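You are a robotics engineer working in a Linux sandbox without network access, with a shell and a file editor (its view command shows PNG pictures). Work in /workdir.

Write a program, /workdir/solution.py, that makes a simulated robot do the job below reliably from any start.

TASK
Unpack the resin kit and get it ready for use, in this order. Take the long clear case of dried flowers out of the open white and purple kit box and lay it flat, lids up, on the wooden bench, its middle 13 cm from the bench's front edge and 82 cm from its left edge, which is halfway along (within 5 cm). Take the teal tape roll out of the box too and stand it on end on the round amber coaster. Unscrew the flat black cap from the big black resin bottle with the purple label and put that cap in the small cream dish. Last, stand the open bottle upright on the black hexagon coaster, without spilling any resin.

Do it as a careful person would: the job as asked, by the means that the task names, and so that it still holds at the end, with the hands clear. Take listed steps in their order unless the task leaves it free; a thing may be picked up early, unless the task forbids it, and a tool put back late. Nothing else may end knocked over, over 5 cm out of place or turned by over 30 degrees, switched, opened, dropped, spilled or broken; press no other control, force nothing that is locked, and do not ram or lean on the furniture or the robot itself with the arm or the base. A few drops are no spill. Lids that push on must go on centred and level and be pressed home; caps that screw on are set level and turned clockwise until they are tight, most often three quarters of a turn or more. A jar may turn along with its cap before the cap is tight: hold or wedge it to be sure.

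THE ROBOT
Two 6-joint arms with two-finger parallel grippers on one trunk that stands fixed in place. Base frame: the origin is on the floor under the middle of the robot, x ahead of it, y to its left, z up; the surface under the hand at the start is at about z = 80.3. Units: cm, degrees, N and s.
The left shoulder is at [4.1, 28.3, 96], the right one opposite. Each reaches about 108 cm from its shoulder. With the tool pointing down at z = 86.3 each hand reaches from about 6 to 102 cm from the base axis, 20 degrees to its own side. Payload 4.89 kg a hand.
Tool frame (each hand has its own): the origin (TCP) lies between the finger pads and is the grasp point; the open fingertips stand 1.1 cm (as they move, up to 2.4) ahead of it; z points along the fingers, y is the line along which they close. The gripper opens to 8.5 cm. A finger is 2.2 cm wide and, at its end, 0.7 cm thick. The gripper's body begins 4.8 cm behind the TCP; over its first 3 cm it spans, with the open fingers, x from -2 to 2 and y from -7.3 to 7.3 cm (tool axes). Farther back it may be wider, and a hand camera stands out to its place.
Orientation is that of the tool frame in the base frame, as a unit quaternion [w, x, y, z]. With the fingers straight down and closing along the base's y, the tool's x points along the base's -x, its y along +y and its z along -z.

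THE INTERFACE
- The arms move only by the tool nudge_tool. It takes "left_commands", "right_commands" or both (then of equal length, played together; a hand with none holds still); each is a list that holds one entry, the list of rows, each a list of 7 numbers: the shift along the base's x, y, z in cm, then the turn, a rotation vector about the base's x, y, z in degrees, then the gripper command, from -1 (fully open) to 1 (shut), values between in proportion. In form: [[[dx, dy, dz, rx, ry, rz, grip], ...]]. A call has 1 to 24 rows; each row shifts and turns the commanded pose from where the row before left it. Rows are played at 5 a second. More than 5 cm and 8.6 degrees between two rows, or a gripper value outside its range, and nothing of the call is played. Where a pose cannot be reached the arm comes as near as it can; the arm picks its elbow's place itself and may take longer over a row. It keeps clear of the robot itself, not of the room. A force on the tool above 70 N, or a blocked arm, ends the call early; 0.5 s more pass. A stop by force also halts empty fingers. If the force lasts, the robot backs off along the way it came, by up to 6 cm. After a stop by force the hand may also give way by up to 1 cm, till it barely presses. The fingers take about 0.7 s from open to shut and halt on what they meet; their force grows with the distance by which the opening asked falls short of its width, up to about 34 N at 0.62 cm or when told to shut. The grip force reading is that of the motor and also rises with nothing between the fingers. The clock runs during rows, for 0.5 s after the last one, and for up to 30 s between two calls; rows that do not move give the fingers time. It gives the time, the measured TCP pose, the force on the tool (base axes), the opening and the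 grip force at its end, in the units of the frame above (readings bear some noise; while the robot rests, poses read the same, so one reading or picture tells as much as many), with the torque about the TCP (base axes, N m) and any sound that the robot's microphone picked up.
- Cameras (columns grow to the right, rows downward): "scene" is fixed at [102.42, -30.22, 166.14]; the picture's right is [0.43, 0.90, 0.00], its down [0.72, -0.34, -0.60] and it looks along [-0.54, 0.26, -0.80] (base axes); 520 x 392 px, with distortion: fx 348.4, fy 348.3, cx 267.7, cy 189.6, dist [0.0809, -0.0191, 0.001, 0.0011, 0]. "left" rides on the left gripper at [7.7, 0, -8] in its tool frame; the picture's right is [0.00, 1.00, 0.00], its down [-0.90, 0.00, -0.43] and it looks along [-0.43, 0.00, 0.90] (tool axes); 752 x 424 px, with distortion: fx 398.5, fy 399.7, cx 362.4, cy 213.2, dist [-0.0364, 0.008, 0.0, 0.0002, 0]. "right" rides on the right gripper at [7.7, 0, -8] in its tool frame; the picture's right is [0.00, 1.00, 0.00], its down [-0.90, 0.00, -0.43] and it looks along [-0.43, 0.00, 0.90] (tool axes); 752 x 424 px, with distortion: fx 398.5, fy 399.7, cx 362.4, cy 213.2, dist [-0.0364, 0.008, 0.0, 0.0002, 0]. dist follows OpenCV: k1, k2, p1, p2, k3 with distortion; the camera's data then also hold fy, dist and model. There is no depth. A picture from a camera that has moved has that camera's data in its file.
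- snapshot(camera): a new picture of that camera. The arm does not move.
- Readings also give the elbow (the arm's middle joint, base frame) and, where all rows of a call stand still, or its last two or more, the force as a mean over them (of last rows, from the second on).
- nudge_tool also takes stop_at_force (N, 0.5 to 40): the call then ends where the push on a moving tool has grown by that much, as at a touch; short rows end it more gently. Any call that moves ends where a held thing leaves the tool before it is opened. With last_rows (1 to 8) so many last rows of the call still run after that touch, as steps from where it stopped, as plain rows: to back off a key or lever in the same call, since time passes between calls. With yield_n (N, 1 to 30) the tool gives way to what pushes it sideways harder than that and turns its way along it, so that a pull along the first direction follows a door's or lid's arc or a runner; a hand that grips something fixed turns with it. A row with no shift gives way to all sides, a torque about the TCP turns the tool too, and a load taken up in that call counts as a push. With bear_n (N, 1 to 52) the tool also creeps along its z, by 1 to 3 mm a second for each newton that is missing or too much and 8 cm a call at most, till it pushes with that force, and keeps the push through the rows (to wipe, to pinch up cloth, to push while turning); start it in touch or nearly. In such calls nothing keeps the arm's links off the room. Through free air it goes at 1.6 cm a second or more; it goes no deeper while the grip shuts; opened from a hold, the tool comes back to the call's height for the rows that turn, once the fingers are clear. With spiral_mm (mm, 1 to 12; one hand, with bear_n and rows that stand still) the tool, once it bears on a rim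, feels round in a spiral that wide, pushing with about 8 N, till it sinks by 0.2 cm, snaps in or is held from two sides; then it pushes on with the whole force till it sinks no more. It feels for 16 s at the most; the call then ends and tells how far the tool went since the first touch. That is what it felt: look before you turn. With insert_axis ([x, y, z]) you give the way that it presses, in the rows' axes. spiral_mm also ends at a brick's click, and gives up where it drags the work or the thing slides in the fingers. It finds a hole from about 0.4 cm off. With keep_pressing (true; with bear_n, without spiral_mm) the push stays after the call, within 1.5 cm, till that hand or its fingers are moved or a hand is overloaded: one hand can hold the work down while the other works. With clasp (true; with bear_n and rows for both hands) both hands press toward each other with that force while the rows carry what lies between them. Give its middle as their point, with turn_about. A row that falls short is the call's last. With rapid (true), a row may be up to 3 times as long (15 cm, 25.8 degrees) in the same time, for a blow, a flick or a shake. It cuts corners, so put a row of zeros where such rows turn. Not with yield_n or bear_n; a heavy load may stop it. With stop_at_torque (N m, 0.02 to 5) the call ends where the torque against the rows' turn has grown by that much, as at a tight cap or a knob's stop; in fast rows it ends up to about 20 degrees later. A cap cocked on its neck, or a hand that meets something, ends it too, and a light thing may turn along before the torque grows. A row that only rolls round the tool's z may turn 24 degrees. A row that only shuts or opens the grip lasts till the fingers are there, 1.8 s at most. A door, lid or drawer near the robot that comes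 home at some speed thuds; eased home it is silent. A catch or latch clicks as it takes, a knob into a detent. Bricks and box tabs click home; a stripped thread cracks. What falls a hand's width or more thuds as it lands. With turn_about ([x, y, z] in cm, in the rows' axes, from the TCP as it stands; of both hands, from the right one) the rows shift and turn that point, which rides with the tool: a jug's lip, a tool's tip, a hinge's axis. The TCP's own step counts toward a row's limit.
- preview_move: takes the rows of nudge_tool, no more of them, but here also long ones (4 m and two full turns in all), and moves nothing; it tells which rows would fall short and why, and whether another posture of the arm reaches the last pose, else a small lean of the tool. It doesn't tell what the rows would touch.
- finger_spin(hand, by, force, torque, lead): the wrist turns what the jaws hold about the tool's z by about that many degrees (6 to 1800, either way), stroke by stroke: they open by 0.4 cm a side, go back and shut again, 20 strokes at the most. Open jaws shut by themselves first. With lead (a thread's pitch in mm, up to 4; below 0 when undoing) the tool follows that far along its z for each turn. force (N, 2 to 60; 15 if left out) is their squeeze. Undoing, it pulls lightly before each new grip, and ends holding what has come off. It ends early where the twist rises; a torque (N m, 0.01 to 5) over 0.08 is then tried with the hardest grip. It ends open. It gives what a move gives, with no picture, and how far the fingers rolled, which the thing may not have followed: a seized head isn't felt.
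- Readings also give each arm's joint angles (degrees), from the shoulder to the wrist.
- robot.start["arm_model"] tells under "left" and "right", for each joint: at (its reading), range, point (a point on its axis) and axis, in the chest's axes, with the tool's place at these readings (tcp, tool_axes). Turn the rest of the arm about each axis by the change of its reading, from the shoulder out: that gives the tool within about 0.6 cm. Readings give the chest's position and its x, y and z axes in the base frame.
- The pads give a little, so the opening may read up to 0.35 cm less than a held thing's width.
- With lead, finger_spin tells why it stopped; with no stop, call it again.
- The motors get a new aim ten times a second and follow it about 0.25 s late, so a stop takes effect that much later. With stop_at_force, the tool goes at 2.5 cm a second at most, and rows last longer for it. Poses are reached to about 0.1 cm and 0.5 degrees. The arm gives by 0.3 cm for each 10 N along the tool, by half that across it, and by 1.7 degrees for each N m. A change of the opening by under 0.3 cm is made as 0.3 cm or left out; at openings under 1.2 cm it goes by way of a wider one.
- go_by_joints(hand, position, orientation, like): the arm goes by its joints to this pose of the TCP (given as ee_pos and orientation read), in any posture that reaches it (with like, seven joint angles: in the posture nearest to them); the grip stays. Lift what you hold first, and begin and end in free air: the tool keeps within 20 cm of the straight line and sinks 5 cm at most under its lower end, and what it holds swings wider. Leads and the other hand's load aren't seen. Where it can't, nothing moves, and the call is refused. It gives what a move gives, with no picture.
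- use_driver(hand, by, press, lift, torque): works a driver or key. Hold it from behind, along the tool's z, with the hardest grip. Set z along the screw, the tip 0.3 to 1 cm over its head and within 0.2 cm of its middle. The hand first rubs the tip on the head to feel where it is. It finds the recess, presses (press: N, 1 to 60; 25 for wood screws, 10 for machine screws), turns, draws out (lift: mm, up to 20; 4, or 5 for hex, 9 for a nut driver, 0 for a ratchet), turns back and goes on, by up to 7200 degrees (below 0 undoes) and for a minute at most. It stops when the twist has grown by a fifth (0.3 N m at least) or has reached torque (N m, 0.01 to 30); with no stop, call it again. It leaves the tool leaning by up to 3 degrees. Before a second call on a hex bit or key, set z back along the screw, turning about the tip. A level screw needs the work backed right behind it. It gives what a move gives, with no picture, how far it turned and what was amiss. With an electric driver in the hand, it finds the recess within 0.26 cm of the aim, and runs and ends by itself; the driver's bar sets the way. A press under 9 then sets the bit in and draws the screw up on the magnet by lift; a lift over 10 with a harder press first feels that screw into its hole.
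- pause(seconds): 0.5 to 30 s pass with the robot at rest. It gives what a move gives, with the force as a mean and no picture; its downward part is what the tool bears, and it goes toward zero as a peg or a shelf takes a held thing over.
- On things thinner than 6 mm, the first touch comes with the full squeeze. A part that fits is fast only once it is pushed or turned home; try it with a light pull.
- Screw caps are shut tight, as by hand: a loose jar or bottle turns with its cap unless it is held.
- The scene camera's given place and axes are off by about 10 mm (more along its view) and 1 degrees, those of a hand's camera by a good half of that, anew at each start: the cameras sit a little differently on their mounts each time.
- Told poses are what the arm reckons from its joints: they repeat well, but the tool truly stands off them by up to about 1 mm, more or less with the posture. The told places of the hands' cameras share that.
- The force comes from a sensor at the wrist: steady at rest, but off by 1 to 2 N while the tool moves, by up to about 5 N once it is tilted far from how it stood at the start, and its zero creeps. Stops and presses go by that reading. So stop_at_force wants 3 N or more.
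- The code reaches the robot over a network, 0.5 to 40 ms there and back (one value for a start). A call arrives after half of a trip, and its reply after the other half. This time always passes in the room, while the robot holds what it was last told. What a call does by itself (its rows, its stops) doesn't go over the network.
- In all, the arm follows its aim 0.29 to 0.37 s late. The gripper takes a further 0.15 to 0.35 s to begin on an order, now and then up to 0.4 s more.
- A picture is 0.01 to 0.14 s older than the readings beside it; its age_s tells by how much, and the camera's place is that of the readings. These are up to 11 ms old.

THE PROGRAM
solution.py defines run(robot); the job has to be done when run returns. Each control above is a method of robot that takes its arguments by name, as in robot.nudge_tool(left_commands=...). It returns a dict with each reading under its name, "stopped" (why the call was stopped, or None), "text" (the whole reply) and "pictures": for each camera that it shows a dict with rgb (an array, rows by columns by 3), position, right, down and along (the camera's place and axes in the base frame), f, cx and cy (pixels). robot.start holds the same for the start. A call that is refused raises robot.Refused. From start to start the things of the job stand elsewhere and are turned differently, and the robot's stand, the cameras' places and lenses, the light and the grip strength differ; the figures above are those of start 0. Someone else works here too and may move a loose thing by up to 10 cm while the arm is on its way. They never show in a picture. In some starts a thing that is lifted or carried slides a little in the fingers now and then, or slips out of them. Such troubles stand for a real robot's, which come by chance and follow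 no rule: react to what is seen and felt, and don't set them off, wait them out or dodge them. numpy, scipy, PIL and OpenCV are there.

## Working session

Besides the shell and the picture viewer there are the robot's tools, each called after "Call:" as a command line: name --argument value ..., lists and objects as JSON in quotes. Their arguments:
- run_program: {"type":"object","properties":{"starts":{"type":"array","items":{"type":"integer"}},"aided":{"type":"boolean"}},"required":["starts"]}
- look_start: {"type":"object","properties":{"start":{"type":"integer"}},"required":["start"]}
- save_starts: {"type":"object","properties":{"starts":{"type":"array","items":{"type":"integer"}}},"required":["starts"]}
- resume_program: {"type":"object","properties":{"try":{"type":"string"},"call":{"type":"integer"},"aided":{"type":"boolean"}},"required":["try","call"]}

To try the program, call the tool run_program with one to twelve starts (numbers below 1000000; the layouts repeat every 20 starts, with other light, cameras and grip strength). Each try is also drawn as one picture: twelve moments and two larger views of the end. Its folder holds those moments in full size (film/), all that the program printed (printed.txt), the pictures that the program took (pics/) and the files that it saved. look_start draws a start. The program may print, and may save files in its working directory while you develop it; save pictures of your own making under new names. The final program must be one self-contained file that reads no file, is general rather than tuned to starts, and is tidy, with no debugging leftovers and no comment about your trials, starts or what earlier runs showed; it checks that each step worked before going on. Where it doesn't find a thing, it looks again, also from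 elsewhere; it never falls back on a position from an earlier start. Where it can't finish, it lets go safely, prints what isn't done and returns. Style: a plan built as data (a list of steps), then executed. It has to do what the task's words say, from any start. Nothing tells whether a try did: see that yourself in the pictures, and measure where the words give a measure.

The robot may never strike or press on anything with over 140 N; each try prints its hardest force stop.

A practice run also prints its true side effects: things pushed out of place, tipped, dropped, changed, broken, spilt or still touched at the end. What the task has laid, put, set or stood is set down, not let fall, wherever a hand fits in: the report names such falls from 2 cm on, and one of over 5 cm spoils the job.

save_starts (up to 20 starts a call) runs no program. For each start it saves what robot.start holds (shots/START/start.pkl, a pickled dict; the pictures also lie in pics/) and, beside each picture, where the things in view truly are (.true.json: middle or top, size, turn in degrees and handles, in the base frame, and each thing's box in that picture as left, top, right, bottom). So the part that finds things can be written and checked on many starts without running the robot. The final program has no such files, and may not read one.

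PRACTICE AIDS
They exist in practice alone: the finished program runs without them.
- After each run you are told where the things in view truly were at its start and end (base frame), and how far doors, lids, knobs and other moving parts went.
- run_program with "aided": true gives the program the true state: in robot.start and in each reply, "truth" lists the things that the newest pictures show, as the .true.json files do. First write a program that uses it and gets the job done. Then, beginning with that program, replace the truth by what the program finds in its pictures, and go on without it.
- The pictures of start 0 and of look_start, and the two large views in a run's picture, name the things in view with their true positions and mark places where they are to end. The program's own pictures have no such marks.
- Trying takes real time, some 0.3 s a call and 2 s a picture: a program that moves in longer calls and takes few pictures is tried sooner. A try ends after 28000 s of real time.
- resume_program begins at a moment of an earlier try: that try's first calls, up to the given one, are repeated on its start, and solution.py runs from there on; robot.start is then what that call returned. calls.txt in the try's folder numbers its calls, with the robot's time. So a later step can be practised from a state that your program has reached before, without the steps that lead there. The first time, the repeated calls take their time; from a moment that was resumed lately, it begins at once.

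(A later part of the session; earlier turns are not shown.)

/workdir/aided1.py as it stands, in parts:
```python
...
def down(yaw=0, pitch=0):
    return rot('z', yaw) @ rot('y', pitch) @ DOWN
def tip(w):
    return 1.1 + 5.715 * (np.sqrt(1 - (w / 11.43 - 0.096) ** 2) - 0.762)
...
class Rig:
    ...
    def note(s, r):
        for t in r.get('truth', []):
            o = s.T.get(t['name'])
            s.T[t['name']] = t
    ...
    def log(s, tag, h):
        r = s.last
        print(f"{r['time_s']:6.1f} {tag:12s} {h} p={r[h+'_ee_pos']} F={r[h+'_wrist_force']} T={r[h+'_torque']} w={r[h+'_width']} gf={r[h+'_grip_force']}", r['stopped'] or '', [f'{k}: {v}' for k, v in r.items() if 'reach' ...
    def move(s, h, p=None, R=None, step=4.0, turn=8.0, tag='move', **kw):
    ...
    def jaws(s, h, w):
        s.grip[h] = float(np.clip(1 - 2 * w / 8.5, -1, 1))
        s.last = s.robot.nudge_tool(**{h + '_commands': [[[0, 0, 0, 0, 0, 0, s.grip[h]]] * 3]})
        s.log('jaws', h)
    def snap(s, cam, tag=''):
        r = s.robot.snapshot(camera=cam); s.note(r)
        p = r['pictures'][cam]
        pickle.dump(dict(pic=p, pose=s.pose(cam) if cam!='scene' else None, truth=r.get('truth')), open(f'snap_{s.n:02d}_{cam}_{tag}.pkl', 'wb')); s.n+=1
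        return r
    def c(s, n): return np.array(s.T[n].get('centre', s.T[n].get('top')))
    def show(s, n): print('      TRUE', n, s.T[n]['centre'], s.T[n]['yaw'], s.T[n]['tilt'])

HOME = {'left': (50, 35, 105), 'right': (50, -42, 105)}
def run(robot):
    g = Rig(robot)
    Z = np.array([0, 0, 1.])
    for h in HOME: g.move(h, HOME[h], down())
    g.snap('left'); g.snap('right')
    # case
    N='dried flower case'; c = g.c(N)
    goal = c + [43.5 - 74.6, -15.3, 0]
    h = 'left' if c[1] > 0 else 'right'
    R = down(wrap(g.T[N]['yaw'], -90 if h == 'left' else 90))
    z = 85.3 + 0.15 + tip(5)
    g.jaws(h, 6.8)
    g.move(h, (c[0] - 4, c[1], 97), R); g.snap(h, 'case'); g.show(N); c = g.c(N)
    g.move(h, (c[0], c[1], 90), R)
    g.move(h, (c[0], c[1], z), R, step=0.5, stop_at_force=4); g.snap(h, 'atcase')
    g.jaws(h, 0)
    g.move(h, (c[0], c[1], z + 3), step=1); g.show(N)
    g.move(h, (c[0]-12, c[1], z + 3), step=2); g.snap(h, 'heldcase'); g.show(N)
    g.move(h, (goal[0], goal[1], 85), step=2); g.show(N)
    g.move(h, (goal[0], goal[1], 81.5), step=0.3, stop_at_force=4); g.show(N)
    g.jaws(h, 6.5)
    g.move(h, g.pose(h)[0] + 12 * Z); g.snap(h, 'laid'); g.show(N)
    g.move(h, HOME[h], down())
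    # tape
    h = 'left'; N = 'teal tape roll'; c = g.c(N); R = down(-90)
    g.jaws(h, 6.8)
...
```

Call:
run_program --starts '[0]' --aided true

```text
start 0: the program ran to its end; ended at 186 s after 91 calls; force stops 0; side effects: none; picture: runs/003_start0/film.png
truly, at the start (base frame, cm): dried flower case middle [74.6, -4.7, 85.9], turned -90.0 degrees; craft bench top [43.5, -20.0, 80.0], turned -90.0 degrees; teal tape roll middle [77.0, 5.0, 85.2], turned -90.0 degrees; amber resin coaster middle [34.7, 22.3, 80.3], turned -8.0 degrees; black resin bottle middle [78.2, -32.0, 86.0], turned -105.0 degrees; cream trinket dish middle [35.0, -31.0, 81.0], turned -178.0 degrees; black hexagon coaster middle [44.9, 1.2, 80.3], turned 59.0 degrees; flat black cap middle [78.2, -32.0, 91.4], turned -105.0 degrees; gold jump ring middle [66.2, -37.2, 80.4], turned -90.0 degrees; gold jump ring middle [65.8, -36.4, 80.4], turned 60.0 degrees; gold jump ring middle [65.9, -35.4, 80.4], turned 109.0 degrees; gold jump ring middle [67.1, -37.6, 80.4], turned -40.0 degrees; key ring middle [67.1, -33.0, 81.0], turned 50.0 degrees; large zip bag middle [68.5, -37.7, 80.5]; gold jump ring middle [68.0, -37.4, 80.4], turned 10.0 degrees; key ring middle [66.8, -32.6, 80.8], turned -20.0 degrees
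truly, at the end (base frame, cm): dried flower case middle [43.5, -19.9, 80.5], turned -90.0 degrees; craft bench top [43.5, -20.0, 80.0], turned -90.0 degrees; teal tape roll middle [34.7, 22.3, 83.1], turned -90.0 degrees; amber resin coaster middle [34.7, 22.3, 80.3], turned -8.0 degrees; black resin bottle middle [44.8, 1.2, 86.3], turned -104.0 degrees; cream trinket dish middle [35.0, -31.0, 81.0], turned -178.0 degrees; black hexagon coaster middle [44.9, 1.2, 80.3], turned 59.0 degrees; small powder brush middle [63.5, 28.5, 80.4], turned -85.0 degrees; pink sprig lid middle [44.9, -25.2, 81.1], turned to -0.0 degrees (shut 0.0, open 100.0); deep paperweight mould middle [61.0, -55.5, 81.0], turned -90.0 degrees; gold jump ring middle [65.8, -36.4, 80.4], turned 60.0 degrees; gold jump ring middle [66.2, -37.2, 80.4], turned -90.0 degrees; gold jump ring middle [65.9, -35.4, 80.4], turned 109.0 degrees; red blossom lid middle [42.0, -25.2, 81.1], turned to -0.0 degrees (shut 0.0, open 100.0); dried pink sprig middle [44.8, -25.2, 80.3], turned 107.0 degrees; dried leaf middle [44.8, -25.2, 80.2], turned -47.0 degrees
truly, parts that move: yellow blossom lid turns from 0 (shut) to 100 (open) degrees: -0 at the start, -0 to -0 on the way, 0 at the end; blue blossom lid turns from 0 (shut) to 100 (open) degrees: -0 at the start, -0 to -0 on the way, -0 at the end; purple blossom lid turns from 0 (shut) to 100 (open) degrees: -0 at the start, -0 to -0 on the way, -0 at the end; cream sprig lid turns from 0 (shut) to 100 (open) degrees: -0 at the start, -0 to -0 on the way, 0 at the end; teal sprig lid turns from 0 (shut) to 100 (open) degrees: -0 at the start, -0 to -0 on the way, 0 at the end; pink blossom lid turns from 0 (shut) to 100 (open) degrees: -0 at the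 start, -0 to -0 on the way, -0 at the end; white blossom lid turns from 0 (shut) to 100 (open) degrees: -0 at the start, -0 to -0 on the way, 0 at the end; lamp box lid turns from 0 (shut) to 165 (open) degrees: -0 at the start, -0 to -0 on the way, -0 at the end
ies on the row's line, as far along as the tool got 
      TRUE flat black cap [50.7, -14.8, 91.4] -26.0 5
 152.2 jaws         right p=[50.48, -14.83, 93.69] F=[-0.3, -0.1, -0.4] T=[0.0, -0.04, 0.0] w=3.6 gf=0.0  
 153.6 move         right p=[50.45, -14.9, 107.64] F=[-0.3, 0.2, -0.7] T=[-0.02, -0.04, 0.0] w=3.6 gf=0.1  
      TRUE flat black cap [50.7, -14.8, 91.4] -26.0 5
 155.5 jaws         left p=[51.29, -13.02, 85.3] F=[-1.2, -0.8, -0.9] T=[0.02, -0.13, 0.09] w=6.53 gf=0.1  
 157.8 move         left p=[53.47, -2.95, 94.86] F=[-1.7, -0.7, -1.1] T=[-0.01, -0.17, 0.14] w=6.53 gf=0.0  
      TRUE black resin bottle [51.2, -14.2, 85.7] -104.0 0
 161.2 move         left p=[49.92, 35.01, 104.99] F=[0.1, -0.4, -0.3] T=[0.06, 0.0, 0.01] w=6.53 gf=0.0  
 163.1 jaws         right p=[50.46, -14.88, 107.62] F=[-0.3, 0.1, -0.4] T=[-0.01, -0.03, 0.01] w=6.48 gf=0.0  
 164.1 move         right p=[50.46, -14.87, 113.59] F=[0.3, -0.8, -1.2] T=[0.13, 0.05, 0.0] w=6.48 gf=0.1  
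 167.8 move         right p=[51.18, -14.26, 102.96] F=[0.0, 0.1, -0.3] T=[-0.02, 0.01, 0.02] w=6.48 gf=0.1  
      TRUE black resin bottle [51.2, -14.2, 85.7] -104.0 0
 168.8 move         right p=[51.24, -14.26, 94.97] F=[0.3, -0.3, 0.1] T=[0.04, 0.04, 0.01] w=6.48 gf=0.1  
 172.3 move         right p=[51.21, -14.15, 88.0] F=[0.1, 0.1, 0.3] T=[-0.02, 0.02, 0.01] w=6.48 gf=0.0  
 174.2 jaws         right p=[51.21, -14.15, 88.0] F=[0.3, -0.1, 0.7] T=[0.01, 0.07, 0.02] w=3.77 gf=33.8  
 175.4 move         right p=[51.23, -14.16, 89.84] F=[-0.1, -0.3, -3.1] T=[0.04, 0.0, 0.0] w=3.77 gf=33.6  
      TRUE black resin bottle [51.2, -14.2, 87.5] -104.0 0
 178.5 move         right p=[44.86, 1.21, 89.83] F=[0.7, -0.5, -2.5] T=[0.08, 0.1, 0.01] w=3.77 gf=33.6  
      TRUE black resin bottle [44.8, 1.1, 87.5] -104.0 0
 180.3 move         right p=[44.84, 1.21, 88.61] F=[0.4, 0.1, -2.1] T=[-0.01, 0.08, 0.02] w=3.77 gf=33.5 stopped in row 7 (right hand): the force on the tool changed by as much as was asked; the commanded pose now lies on the row's line, as far along as the tool got 
      TRUE black resin bottle [44.8, 1.1, 86.3] -104.0 0
 182.2 jaws         right p=[44.84, 1.21, 88.61] F=[0.6, 0.2, -0.1] T=[-0.02, 0.1, 0.01] w=6.53 gf=0.1  
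 183.6 move         right p=[44.84, 1.18, 102.61] F=[0.2, -0.3, -1.0] T=[0.04, 0.02, 0.01] w=6.53 gf=0.0  
      TRUE black resin bottle [44.8, 1.2, 86.3] -104.0 0
 186.5 move         right p=[49.99, -42.05, 105.04] F=[-0.2, 0.0, -0.5] T=[-0.02, -0.03, 0.01] w=6.53 gf=0.1
```

```bash
cd /workdir; sed -n '/heldtape/,$p' runs/003_start0/printed.txt >/dev/null; cut -c1-260 runs/003_start0/printed.txt | awk 'NR>=3' | sed 's/the force on the tool changed by as much as was asked.*/TOUCH/' | sed -n '1,85p'
```

```text
   5.0 jaws         right p=[50.02, -41.97, 104.97] F=[0.3, -0.3, -0.3] T=[0.03, 0.06, 0.0] w=6.84 gf=0.1  
   8.1 move         right p=[70.53, -4.62, 97.05] F=[0.1, -0.4, -0.3] T=[0.05, 0.02, 0.01] w=6.84 gf=0.1  
      TRUE dried flower case [74.6, -4.7, 85.9] -90.0 0
   9.4 move         right p=[74.57, -4.74, 89.99] F=[0.6, -0.3, -0.3] T=[0.05, 0.09, 0.02] w=6.84 gf=0.0  
  11.0 move         right p=[74.63, -4.76, 87.62] F=[0.3, -0.3, 0.0] T=[0.05, 0.06, 0.01] w=6.79 gf=0.1  
  13.5 jaws         right p=[74.65, -4.74, 87.64] F=[0.6, -0.2, -0.1] T=[0.03, 0.08, 0.01] w=5.33 gf=34.0  
  14.8 move         right p=[74.58, -4.73, 90.6] F=[0.2, 0.0, -0.9] T=[0.0, 0.04, 0.0] w=5.33 gf=33.4  
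      TRUE dried flower case [74.6, -4.7, 88.8] -90.0 0
  16.6 move         right p=[62.53, -4.63, 90.5] F=[0.7, 0.1, -0.8] T=[0.01, 0.14, -0.01] w=5.33 gf=33.6  
      TRUE dried flower case [62.5, -4.6, 88.7] -90.0 0
  19.9 move         right p=[43.58, -19.94, 85.02] F=[0.4, -0.1, -0.5] T=[0.03, 0.08, 0.01] w=5.33 gf=34.1  
      TRUE dried flower case [43.6, -19.9, 83.2] -90.0 0
  22.7 move         right p=[43.51, -19.96, 82.33] F=[0.6, 0.3, 0.9] T=[-0.01, 0.06, 0.04] w=5.33 gf=33.9 stopped in row 12 (right hand): TOUCH
      TRUE dried flower case [43.5, -19.9, 80.5] -90.0 0
  24.4 jaws         right p=[43.5, -19.96, 82.33] F=[0.5, 0.3, 0.4] T=[-0.05, 0.07, 0.02] w=6.53 gf=0.1  
  25.7 move         right p=[43.52, -19.95, 94.36] F=[0.2, -0.5, -0.8] T=[0.08, 0.04, -0.01] w=6.53 gf=0.0  
      TRUE dried flower case [43.5, -19.9, 80.5] -90.0 0
  28.7 move         right p=[49.98, -42.08, 105.02] F=[0.4, 0.8, -0.3] T=[-0.1, 0.08, 0.0] w=6.53 gf=0.0  
  30.4 jaws         left p=[49.93, 34.95, 104.99] F=[0.0, 0.4, -0.2] T=[-0.04, -0.01, 0.01] w=6.84 gf=0.0  
  33.6 move         left p=[72.06, 6.04, 98.0] F=[0.0, 0.4, -0.4] T=[-0.05, 0.01, 0.0] w=6.84 gf=0.1  
      TRUE teal tape roll [77.0, 5.0, 85.2] -90.0 0
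  34.9 move         left p=[76.95, 5.0, 90.47] F=[-0.3, 0.3, 0.0] T=[-0.05, -0.04, 0.01] w=6.84 gf=0.0  
  37.1 move         left p=[76.98, 4.96, 86.52] F=[0.0, 0.6, 0.1] T=[-0.08, -0.01, 0.02] w=6.84 gf=0.0  
  38.9 jaws         left p=[76.99, 4.96, 86.54] F=[0.1, 0.6, 0.2] T=[-0.07, 0.01, 0.01] w=4.51 gf=33.2  
  40.8 move         left p=[77.03, 5.07, 92.07] F=[-0.1, -0.1, -0.5] T=[0.01, -0.02, 0.0] w=4.51 gf=33.8  
      TRUE teal tape roll [77.0, 5.1, 90.8] -90.0 0
  42.8 move         left p=[65.03, 4.99, 91.95] F=[0.3, 0.4, -0.6] T=[-0.04, 0.03, 0.01] w=4.51 gf=33.5  
      TRUE teal tape roll [65.0, 5.0, 90.6] -90.0 0
  46.9 move         left p=[34.76, 19.27, 89.06] F=[0.7, 0.7, -0.6] T=[-0.07, 0.09, 0.01] w=4.51 gf=33.8  
      TRUE amber resin coaster [34.7, 22.3, 80.3] -8.0 0
  48.2 move         left p=[34.65, 22.27, 85.96] F=[-0.1, 0.3, 0.0] T=[-0.03, -0.02, 0.02] w=4.51 gf=34.0  
  50.4 move         left p=[34.74, 22.33, 84.39] F=[0.0, -0.3, 0.1] T=[0.05, -0.01, 0.01] w=4.51 gf=33.2 stopped in row 8 (left hand): TOUCH
      TRUE teal tape roll [34.7, 22.3, 83.1] -90.0 0
  52.0 jaws         left p=[34.73, 22.33, 84.4] F=[-0.4, -0.2, 0.0] T=[0.05, -0.05, 0.01] w=6.48 gf=0.0  
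  53.3 move         left p=[34.68, 22.34, 96.41] F=[0.4, 0.0, -0.8] T=[0.01, 0.05, 0.0] w=6.53 gf=0.0  
      TRUE teal tape roll [34.7, 22.3, 83.1] -90.0 0
  56.4 move         left p=[50.07, 34.9, 105.01] F=[-0.3, 0.0, -0.5] T=[0.01, -0.05, 0.01] w=6.48 gf=0.0  
  57.6 jaws         right p=[49.97, -42.05, 105.02] F=[0.2, 0.0, -0.7] T=[0.02, 0.02, 0.01] w=6.53 gf=0.1  
  60.3 move         right p=[75.14, -32.0, 103.03] F=[-0.3, 0.1, -0.4] T=[0.02, -0.03, 0.01] w=6.53 gf=0.0  
      TRUE black resin bottle [78.2, -32.0, 86.0] -105.0 0
  61.3 move         right p=[78.21, -32.08, 96.05] F=[-0.3, 0.1, 0.5] T=[-0.02, -0.04, 0.01] w=6.53 gf=0.1  
  64.8 move         right p=[78.27, -31.98, 88.69] F=[0.0, 0.1, 0.7] T=[-0.01, 0.02, 0.01] w=6.53 gf=0.0  
  67.4 jaws         right p=[78.27, -31.98, 88.68] F=[-0.1, -0.4, 0.2] T=[0.06, 0.01, 0.0] w=3.77 gf=33.0  
  68.8 move         right p=[78.16, -31.95, 91.02] F=[0.1, -0.1, -2.8] T=[0.02, 0.03, -0.01] w=3.77 gf=33.7  
      TRUE black resin bottle [78.1, -32.0, 88.3] -105.0 0
  72.9 move         right p=[51.48, -13.89, 91.04] F=[0.4, 0.0, -2.3] T=[0.01, 0.07, 0.01] w=3.77 gf=33.7  
      TRUE black resin bottle [51.4, -13.9, 88.4] -100.0 0
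  75.6 move         right p=[51.5, -13.95, 88.39] F=[0.2, -0.5, -1.6] T=[0.08, 0.04, 0.02] w=3.77 gf=33.7 stopped in row 11 (right hand): TOUCH
      TRUE black resin bottle [51.5, -14.0, 85.7] -100.0 0
  77.5 jaws         right p=[51.5, -13.96, 88.4] F=[0.2, -0.4, 0.2] T=[0.07, 0.03, 0.01] w=6.53 gf=0.0  
  78.9 move         right p=[51.44, -13.98, 102.38] F=[0.5, -0.2, -0.6] T=[0.02, 0.07, 0.0] w=6.53 gf=0.1  
      TRUE black resin bottle [51.5, -14.0, 85.7] -100.0 0
  80.2 jaws         left p=[50.05, 34.89, 105.01] F=[0.0, 0.2, -0.5] T=[-0.01, -0.01, 0.01] w=6.48 gf=0.1  
  83.8 move         left p=[53.4, -2.94, 94.92] F=[-1.0, -0.5, -1.1] T=[-0.01, -0.1, 0.1] w=6.48 gf=0.1  
  90.0 move         left p=[51.79, -12.69, 85.0] F=[-1.1, -0.7, -0.9] T=[0.03, -0.12, 0.1] w=6.48 gf=0.1  
  91.9 jaws         left p=[51.78, -12.7, 84.98] F=[-1.1, -0.6, -0.9] T=[0.02, -0.11, 0.13] w=3.77 gf=34.0  
      TRUE black resin bottle [51.5, -14.0, 85.7] -100.0 0
      TRUE flat black cap [51.5, -14.0, 91.1] -100.0 0
  93.6 jaws         right p=[51.46, -13.97, 102.38] F=[0.3, -0.2, -0.6] T=[0.01, 0.05, 0.0] w=4.51 gf=0.0  
  94.6 move         right p=[51.49, -13.98, 97.02] F=[0.2, -0.5, -0.1] T=[0.07, 0.03, 0.02] w=4.51 gf=0.0  
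  97.0 move         right p=[51.48, -14.04, 92.63] F=[-0.2, -0.2, 0.0] T=[0.04, -0.04, 0.01] w=4.51 gf=0.0  
  98.9 jaws         right p=[51.5, -14.05, 92.65] F=[1.3, -0.7, 0.5] T=[0.01, -0.07, 0.01] w=2.69 gf=34.2  
 145.5 spin         right p=[51.43, -14.16, 93.49] F=[1.1, -2.3, -0.3] T=[-0.07, 0.04, 0.0] w=2.76 gf=34.0 the arm has no room for the strokes 
 145.5 spin         left p=[51.78, -12.66, 85.03] F=[-1.8, 0.8, 0.7] T=[-0.34, -0.15, 0.13] w=3.77 gf=33.3 the arm has no room for the strokes 
      TRUE flat black cap [51.5, -14.1, 91.2] -33.0 1
      TRUE black resin bottle [51.5, -14.0, 85.8] -100.0 1
['time_s: 145.5', 'fingers rolled: -69.0', 'strokes: 5', 'stopped: the arm has no room for the strokes']
 146.6 move         right p=[51.42, -14.17, 93.53] F=[-0.2, -0.1, -2.1] T=[0.0, -0.03, 0.03] w=2.76 gf=33.6 stopped in row 3 (right hand): TOUCH
      TRUE flat black cap [51.5, -14.1, 91.3] -33.0 1
 147.4 move         right p=[51.43, -14.17, 93.52] F=[-0.1, -0.1, -2.2] T=[0.02, -0.02, 0.02] w=2.76 gf=33.7  ['right hand out of reach, approached as far as the arm can: row 1 (row 1: joint 6 at its end (1 is at the shoulder); short by 2.1 cm and 1.0 degrees)
 148.3 move         right p=[51.38, -14.11, 93.51] F=[1.8, -1.7, -1.2] T=[-0.02, -0.05, -0.02] w=2.76 gf=33.6  ['right hand out of reach, approached as far as the arm can: row 1 (row 1: joint 6 at its end (1 is at the shoulder); short by 1.1 cm and 7.0 degrees
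      TRUE cream trinket dish [35.0, -31.0, 81.0] -178.0 0
 149.4 move         right p=[50.53, -14.86, 93.61] F=[15.6, 11.9, 10.1] T=[0.38, -0.22, -0.01] w=2.76 gf=34.0  ['right hand out of reach, approached as far as the arm can: row 2 (row 2: joint 6 at its end (1 is at the shoulder); short by 2.0 cm and 1.0 degrees
 150.5 move         right p=[50.4, -14.88, 93.66] F=[-1.4, -0.5, 0.7] T=[0.0, 0.15, 0.03] w=2.69 gf=33.9 stopped in row 3 (right hand): TOUCH
      TRUE flat black cap [50.7, -14.8, 91.4] -26.0 5
 152.2 jaws         right p=[50.48, -14.83, 93.69] F=[-0.3, -0.1, -0.4] T=[0.0, -0.04, 0.0] w=3.6 gf=0.0  
 153.6 move         right p=[50.45, -14.9, 107.64] F=[-0.3, 0.2, -0.7] T=[-0.02, -0.04, 0.0] w=3.6 gf=0.1  
      TRUE flat black cap [50.7, -14.8, 91.4] -26.0 5
 155.5 jaws         left p=[51.29, -13.02, 85.3] F=[-1.2, -0.8, -0.9] T=[0.02, -0.13, 0.09] w=6.53 gf=0.1  
 157.8 move         left p=[53.47, -2.95, 94.86] F=[-1.7, -0.7, -1.1] T=[-0.01, -0.17, 0.14] w=6.53 gf=0.0  
      TRUE black resin bottle [51.2, -14.2, 85.7] -104.0 0
 161.2 move         left p=[49.92, 35.01, 104.99] F=[0.1, -0.4, -0.3] T=[0.06, 0.0, 0.01] w=6.53 gf=0.0  
 163.1 jaws         right p=[50.46, -14.88, 107.62] F=[-0.3, 0.1, -0.4] T=[-0.01, -0.03, 0.01] w=6.48 gf=0.0  
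 164.1 move         right p=[50.46, -14.87, 113.59] F=[0.3, -0.8, -1.2] T=[0.13, 0.05, 0.0] w=6.48 gf=0.1  
 167.8 move         right p=[51.18, -14.26, 102.96] F=[0.0, 0.1, -0.3] T=[-0.02, 0.01, 0.02] w=6.48 gf=0.1  
```

View /workdir/runs/003_start0/film.png

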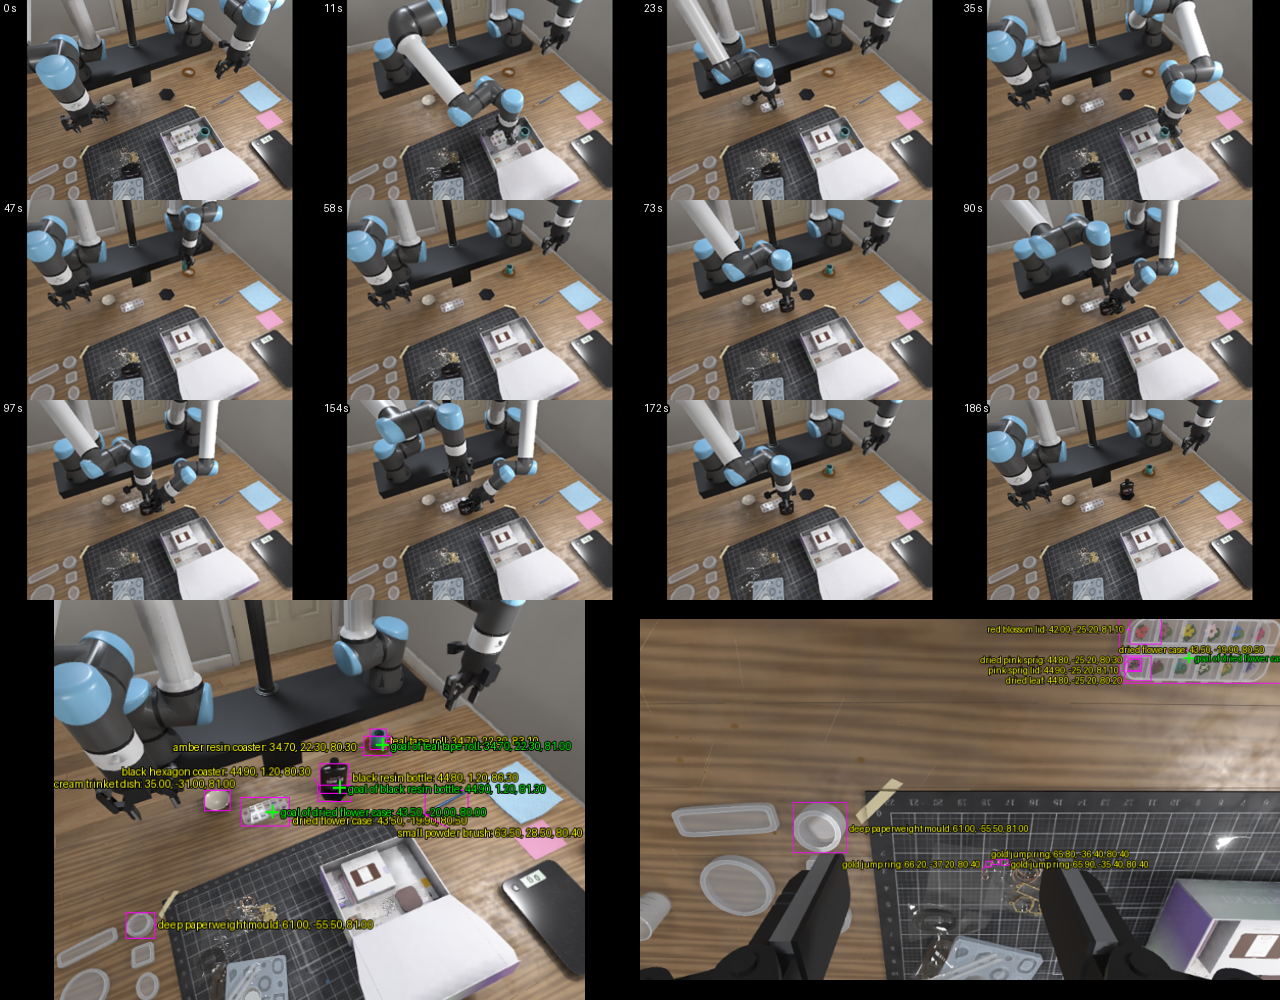

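```bash
cd /workdir; sed -n '52,62p' runs/003_start0/calls.txt; P=runs/003_start0/pics; ls $P | grep png | tr '\n' ' '
python3 - <<'E'
s=open('/workdir/aided1.py').read()
head=s[:s.index('def run(robot)')]
open('/workdir/head1.py','w').write(head)
body='''
def run(robot):
    g = Rig(robot); h='right'; g.grip['left']=1; Z=np.array([0,0,1.])
    g.snap('right'); g.snap('scene')
    C = 'flat black cap'; N='black resin bottle'; c = g.c(C); g.show(C)
    R = down(-30)
    g.jaws(h, 4.5)
    g.move(h, (c[0], c[1], 100), R); print(g.last['right_joint angles'], g.last['left_joint angles'])
    g.move(h, (c[0], c[1], 90.2 + tip(2.8)), R, step=0.7, stop_at_force=4); g.snap(h, 'atcap'); g.snap('scene')
    print(g.last['text'])
    g.jaws(h, 0)
    for k in range(6):
        g.last = robot.finger_spin(hand=h, by=-180, force=30, lead=-3); g.note(g.last); g.log('spin', h); g.log('spin', 'left'); g.show(C); g.show(N)
        print([l for l in g.last['text'].split('\\n') if not l.startswith(('left_', 'right_', 'chest'))], g.last['right_joint angles'])
        if g.last['stopped']: break
    g.snap(h); g.snap('scene')
'''
open('/workdir/solution.py','w').write(head+body)
E
```

```text
52 83.8 s nudge_tool
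53 83.8 s snapshot
54 90.0 s nudge_tool
55 91.9 s nudge_tool
56 91.9 s snapshot
57 91.9 s snapshot
58 93.6 s nudge_tool
59 94.6 s nudge_tool
60 97.0 s nudge_tool
61 97.0 s snapshot
62 98.9 s nudge_tool
000_left.png 000_right.png 000_scene.png 003_left.png 004_right.png 008_right.png 012_right.png 017_right.png 023_right.png 028_left.png 036_left.png 039_left.png 045_left.png 050_right.png 054_right.png 063_right.png 066_left.png 070_scene.png 071_right.png 076_right.png 081_right.png 084_right.png 090_right.png 098_right.png 104_right.png 110_right.png 
```

Call:
resume_program --try "003_start0" --call 55 --aided true

```text
start 0: the program ran to its end; ended at 213 s after 13 calls; force stops 0; side effects: resin bottle is still touched; picture: runs/004_start0/film.png
truly, at the start (base frame, cm): dried flower case middle [74.6, -4.7, 85.9], turned -90.0 degrees; craft bench top [43.5, -20.0, 80.0], turned -90.0 degrees; teal tape roll middle [77.0, 5.0, 85.2], turned -90.0 degrees; amber resin coaster middle [34.7, 22.3, 80.3], turned -8.0 degrees; black resin bottle middle [78.2, -32.0, 86.0], turned -105.0 degrees; cream trinket dish middle [35.0, -31.0, 81.0], turned -178.0 degrees; black hexagon coaster middle [44.9, 1.2, 80.3], turned 59.0 degrees; flat black cap middle [78.2, -32.0, 91.4], turned -105.0 degrees; gold jump ring middle [66.2, -37.2, 80.4], turned -90.0 degrees; gold jump ring middle [65.8, -36.4, 80.4], turned 60.0 degrees; gold jump ring middle [65.9, -35.4, 80.4], turned 109.0 degrees; gold jump ring middle [67.1, -37.6, 80.4], turned -40.0 degrees; key ring middle [67.1, -33.0, 81.0], turned 50.0 degrees; large zip bag middle [68.5, -37.7, 80.5]; gold jump ring middle [68.0, -37.4, 80.4], turned 10.0 degrees; key ring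 middle [66.8, -32.6, 80.8], turned -20.0 degrees
truly, at the end (base frame, cm): dried flower case middle [43.5, -19.9, 80.5], turned -90.0 degrees; craft bench top [43.5, -20.0, 80.0], turned -90.0 degrees; teal tape roll middle [34.7, 22.3, 83.1], turned -90.0 degrees; black resin bottle middle [51.6, -14.0, 85.7], turned -100.0 degrees; cream trinket dish middle [35.0, -31.0, 81.0], turned -178.0 degrees; flat black cap middle [51.6, -14.0, 91.4], turned 42.0 degrees; purple sprig lid middle [44.9, -14.7, 81.1], turned to -0.0 degrees (shut 0.0, open 100.0); dried purple sprig middle [44.8, -14.7, 80.3], turned 6.0 degrees; dried leaf middle [44.8, -14.7, 80.2], turned -21.0 degrees; yellow sprig lid middle [45.0, -16.7, 81.1], turned to -0.0 degrees (shut 0.0, open 100.0); dried leaf middle [45.1, -16.5, 80.2], turned -44.0 degrees; dried yellow sprig middle [44.8, -16.9, 80.3], turned 130.0 degrees; cream sprig lid middle [45.0, -18.9, 81.1], turned to 0.0 degrees (shut 0.0, open 100.0); dried leaf middle [45.1, -18.7, 80.2], turned -56.0 degrees; dried cream sprig middle [44.8, -19.0, 80.3], turned 77.0 degrees; pink blossom lid middle [42.0, -14.6, 81.1], turned to -0.0 degrees (shut 0.0, open 100.0)
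truly, parts that move: white blossom lid turns from 0 (shut) to 100 (open) degrees: -0 at the start, -0 to -0 on the way, 0 at the end; yellow blossom lid turns from 0 (shut) to 100 (open) degrees: -0 at the start, -0 to -0 on the way, 0 at the end; blue blossom lid turns from 0 (shut) to 100 (open) degrees: -0 at the start, -0 to -0 on the way, -0 at the end; purple blossom lid turns from 0 (shut) to 100 (open) degrees: -0 at the start, -0 to -0 on the way, -0 at the end; cream sprig lid turns from 0 (shut) to 100 (open) degrees: -0 at the start, -0 to -0 on the way, 0 at the end; teal sprig lid turns from 0 (shut) to 100 (open) degrees: -0 at the start, -0 to -0 on the way, 0 at the end; lamp box lid turns from 0 (shut) to 165 (open) degrees: -0 at the start, -0 to -0 on the way, -0 at the end; red sprig lid turns from 0 (shut) to 100 (open) degrees: -0 at the start, -0 to -0 on the way, -0 at the end
 85.0]
left_orientation: [0.248, 0.706, 0.593, -0.296]
left_wrist_force: [-0.7, 1.1, -0.7]
left_torque: [-0.09, -0.05, 0.1]
left_width: 3.72
left_grip_force: 33.9
left_joint angles: [25.1, 37.2, 0.0, 103.6, 155.5, 46.6, -68.9]
left_elbow: [29.01, 30.41, 129.82]
right_ee_pos: [51.44, -14.03, 93.79]
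right_orientation: [-0.002, 0.258, 0.966, 0.001]
right_wrist_force: [-0.3, -1.0, 0.5]
right_torque: [0.04, 0.01, 0.01]
right_width: 4.49
right_grip_force: 0.1
right_joint angles: [17.0, 10.6, 0.0, 109.7, 120.2, 89.8, 46.9]
right_elbow: [13.31, -39.0, 137.81]
right joints allow a turn about the tool's z of: [120.0, -220.0]
chest position: [0.01, -0.01, 96.01]
chest axes: [[1.0, 0.0, 0.0], [0.0, 1.0, 0.0], [0.0, 0.0, 1.0]]
stopped in row 11 (right hand): the force on the tool changed by as much as was asked (hand on the other arm); the commanded pose now lies on the row's line, as far along as the tool got
 102.4 jaws         right p=[51.45, -14.0, 93.83] F=[0.7, 0.8, 0.4] T=[0.05, 0.02, 0.01] w=2.69 gf=33.0  
 121.9 spin         right p=[51.59, -14.05, 94.0] F=[0.1, -0.5, -0.5] T=[0.08, 0.04, 0.0] w=4.08 gf=0.1  
 121.9 spin         left p=[51.74, -12.66, 85.01] F=[-1.8, -0.5, -0.3] T=[-0.01, -0.15, 0.14] w=3.72 gf=33.6  
      TRUE flat black cap [51.5, -14.0, 91.3] 80.0 0
      TRUE black resin bottle [51.5, -14.0, 85.7] -100.0 0
['time_s: 121.9', 'fingers rolled: -180.0', 'strokes: 3'] [17.0, 10.4, 0.0, 109.7, 120.6, 90.0, -132.4]
 153.0 spin         right p=[51.53, -14.03, 94.24] F=[-0.1, 0.1, 0.0] T=[-0.01, 0.0, 0.01] w=4.08 gf=0.0  
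 153.0 spin         left p=[51.74, -12.66, 85.01] F=[-1.3, -1.0, -1.0] T=[-0.01, -0.1, 0.09] w=3.72 gf=34.3  
      TRUE flat black cap [51.5, -14.0, 91.4] -100.0 0
      TRUE black resin bottle [51.5, -14.0, 85.7] -100.0 0
['time_s: 153.0', 'fingers rolled: -180.0', 'strokes: 3'] [16.9, 10.1, 0.0, 109.7, 120.4, 89.6, -132.5]
 213.0 spin         right p=[51.5, -13.95, 94.65] F=[-0.5, 0.0, 0.0] T=[0.01, -0.06, 0.01] w=4.01 gf=0.0 it turns too hard, or the strokes slip, at about 0.75 N m 
 213.0 spin         left p=[51.75, -12.66, 85.01] F=[-0.9, -1.4, -0.7] T=[0.1, -0.14, 0.08] w=3.77 gf=33.6 it turns too hard, or the strokes slip, at about 0.75 N m 
      TRUE flat black cap [51.6, -14.0, 91.4] 42.0 0
      TRUE black resin bottle [51.6, -14.0, 85.7] -100.0 0
['time_s: 213.0', 'fingers rolled: -141.0', 'strokes: 5', 'stopped: it turns too hard, or the strokes slip, at about 0.75 N m'] [17.1, 9.9, 0.0, 109.3, 119.7, 89.9, -157.5]
```

```bash
cd /workdir; P=runs/004_start0/pics; ls $P | grep png | tr '\n' ' '; python3 - <<'E'
import cv2,glob,numpy as np
fs=sorted(glob.glob('/workdir/runs/004_start0/pics/*scene.png'))[-3:]
ims=[cv2.resize(cv2.imread(f)[120:280,170:330],None,fx=3,fy=3,interpolation=cv2.INTER_CUBIC) for f in fs]
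ims=[(255*(i/255.)**0.6).astype(np.uint8) for i in ims]
r=sorted(glob.glob('/workdir/runs/004_start0/pics/*right.png'))[-2]
b=np.hstack([cv2.imread('/workdir/runs/003_start0/pics/071_right.png'),cv2.imread(r)])
a=np.hstack(ims); a=cv2.copyMakeBorder(a,0,0,0,b.shape[1]-a.shape[1],0)
cv2.imwrite('/workdir/view/a.png',np.vstack([a,b]))
E
```

```text
071_right.png 072_scene.png 077_right.png 078_scene.png 086_right.png 087_scene.png 
```

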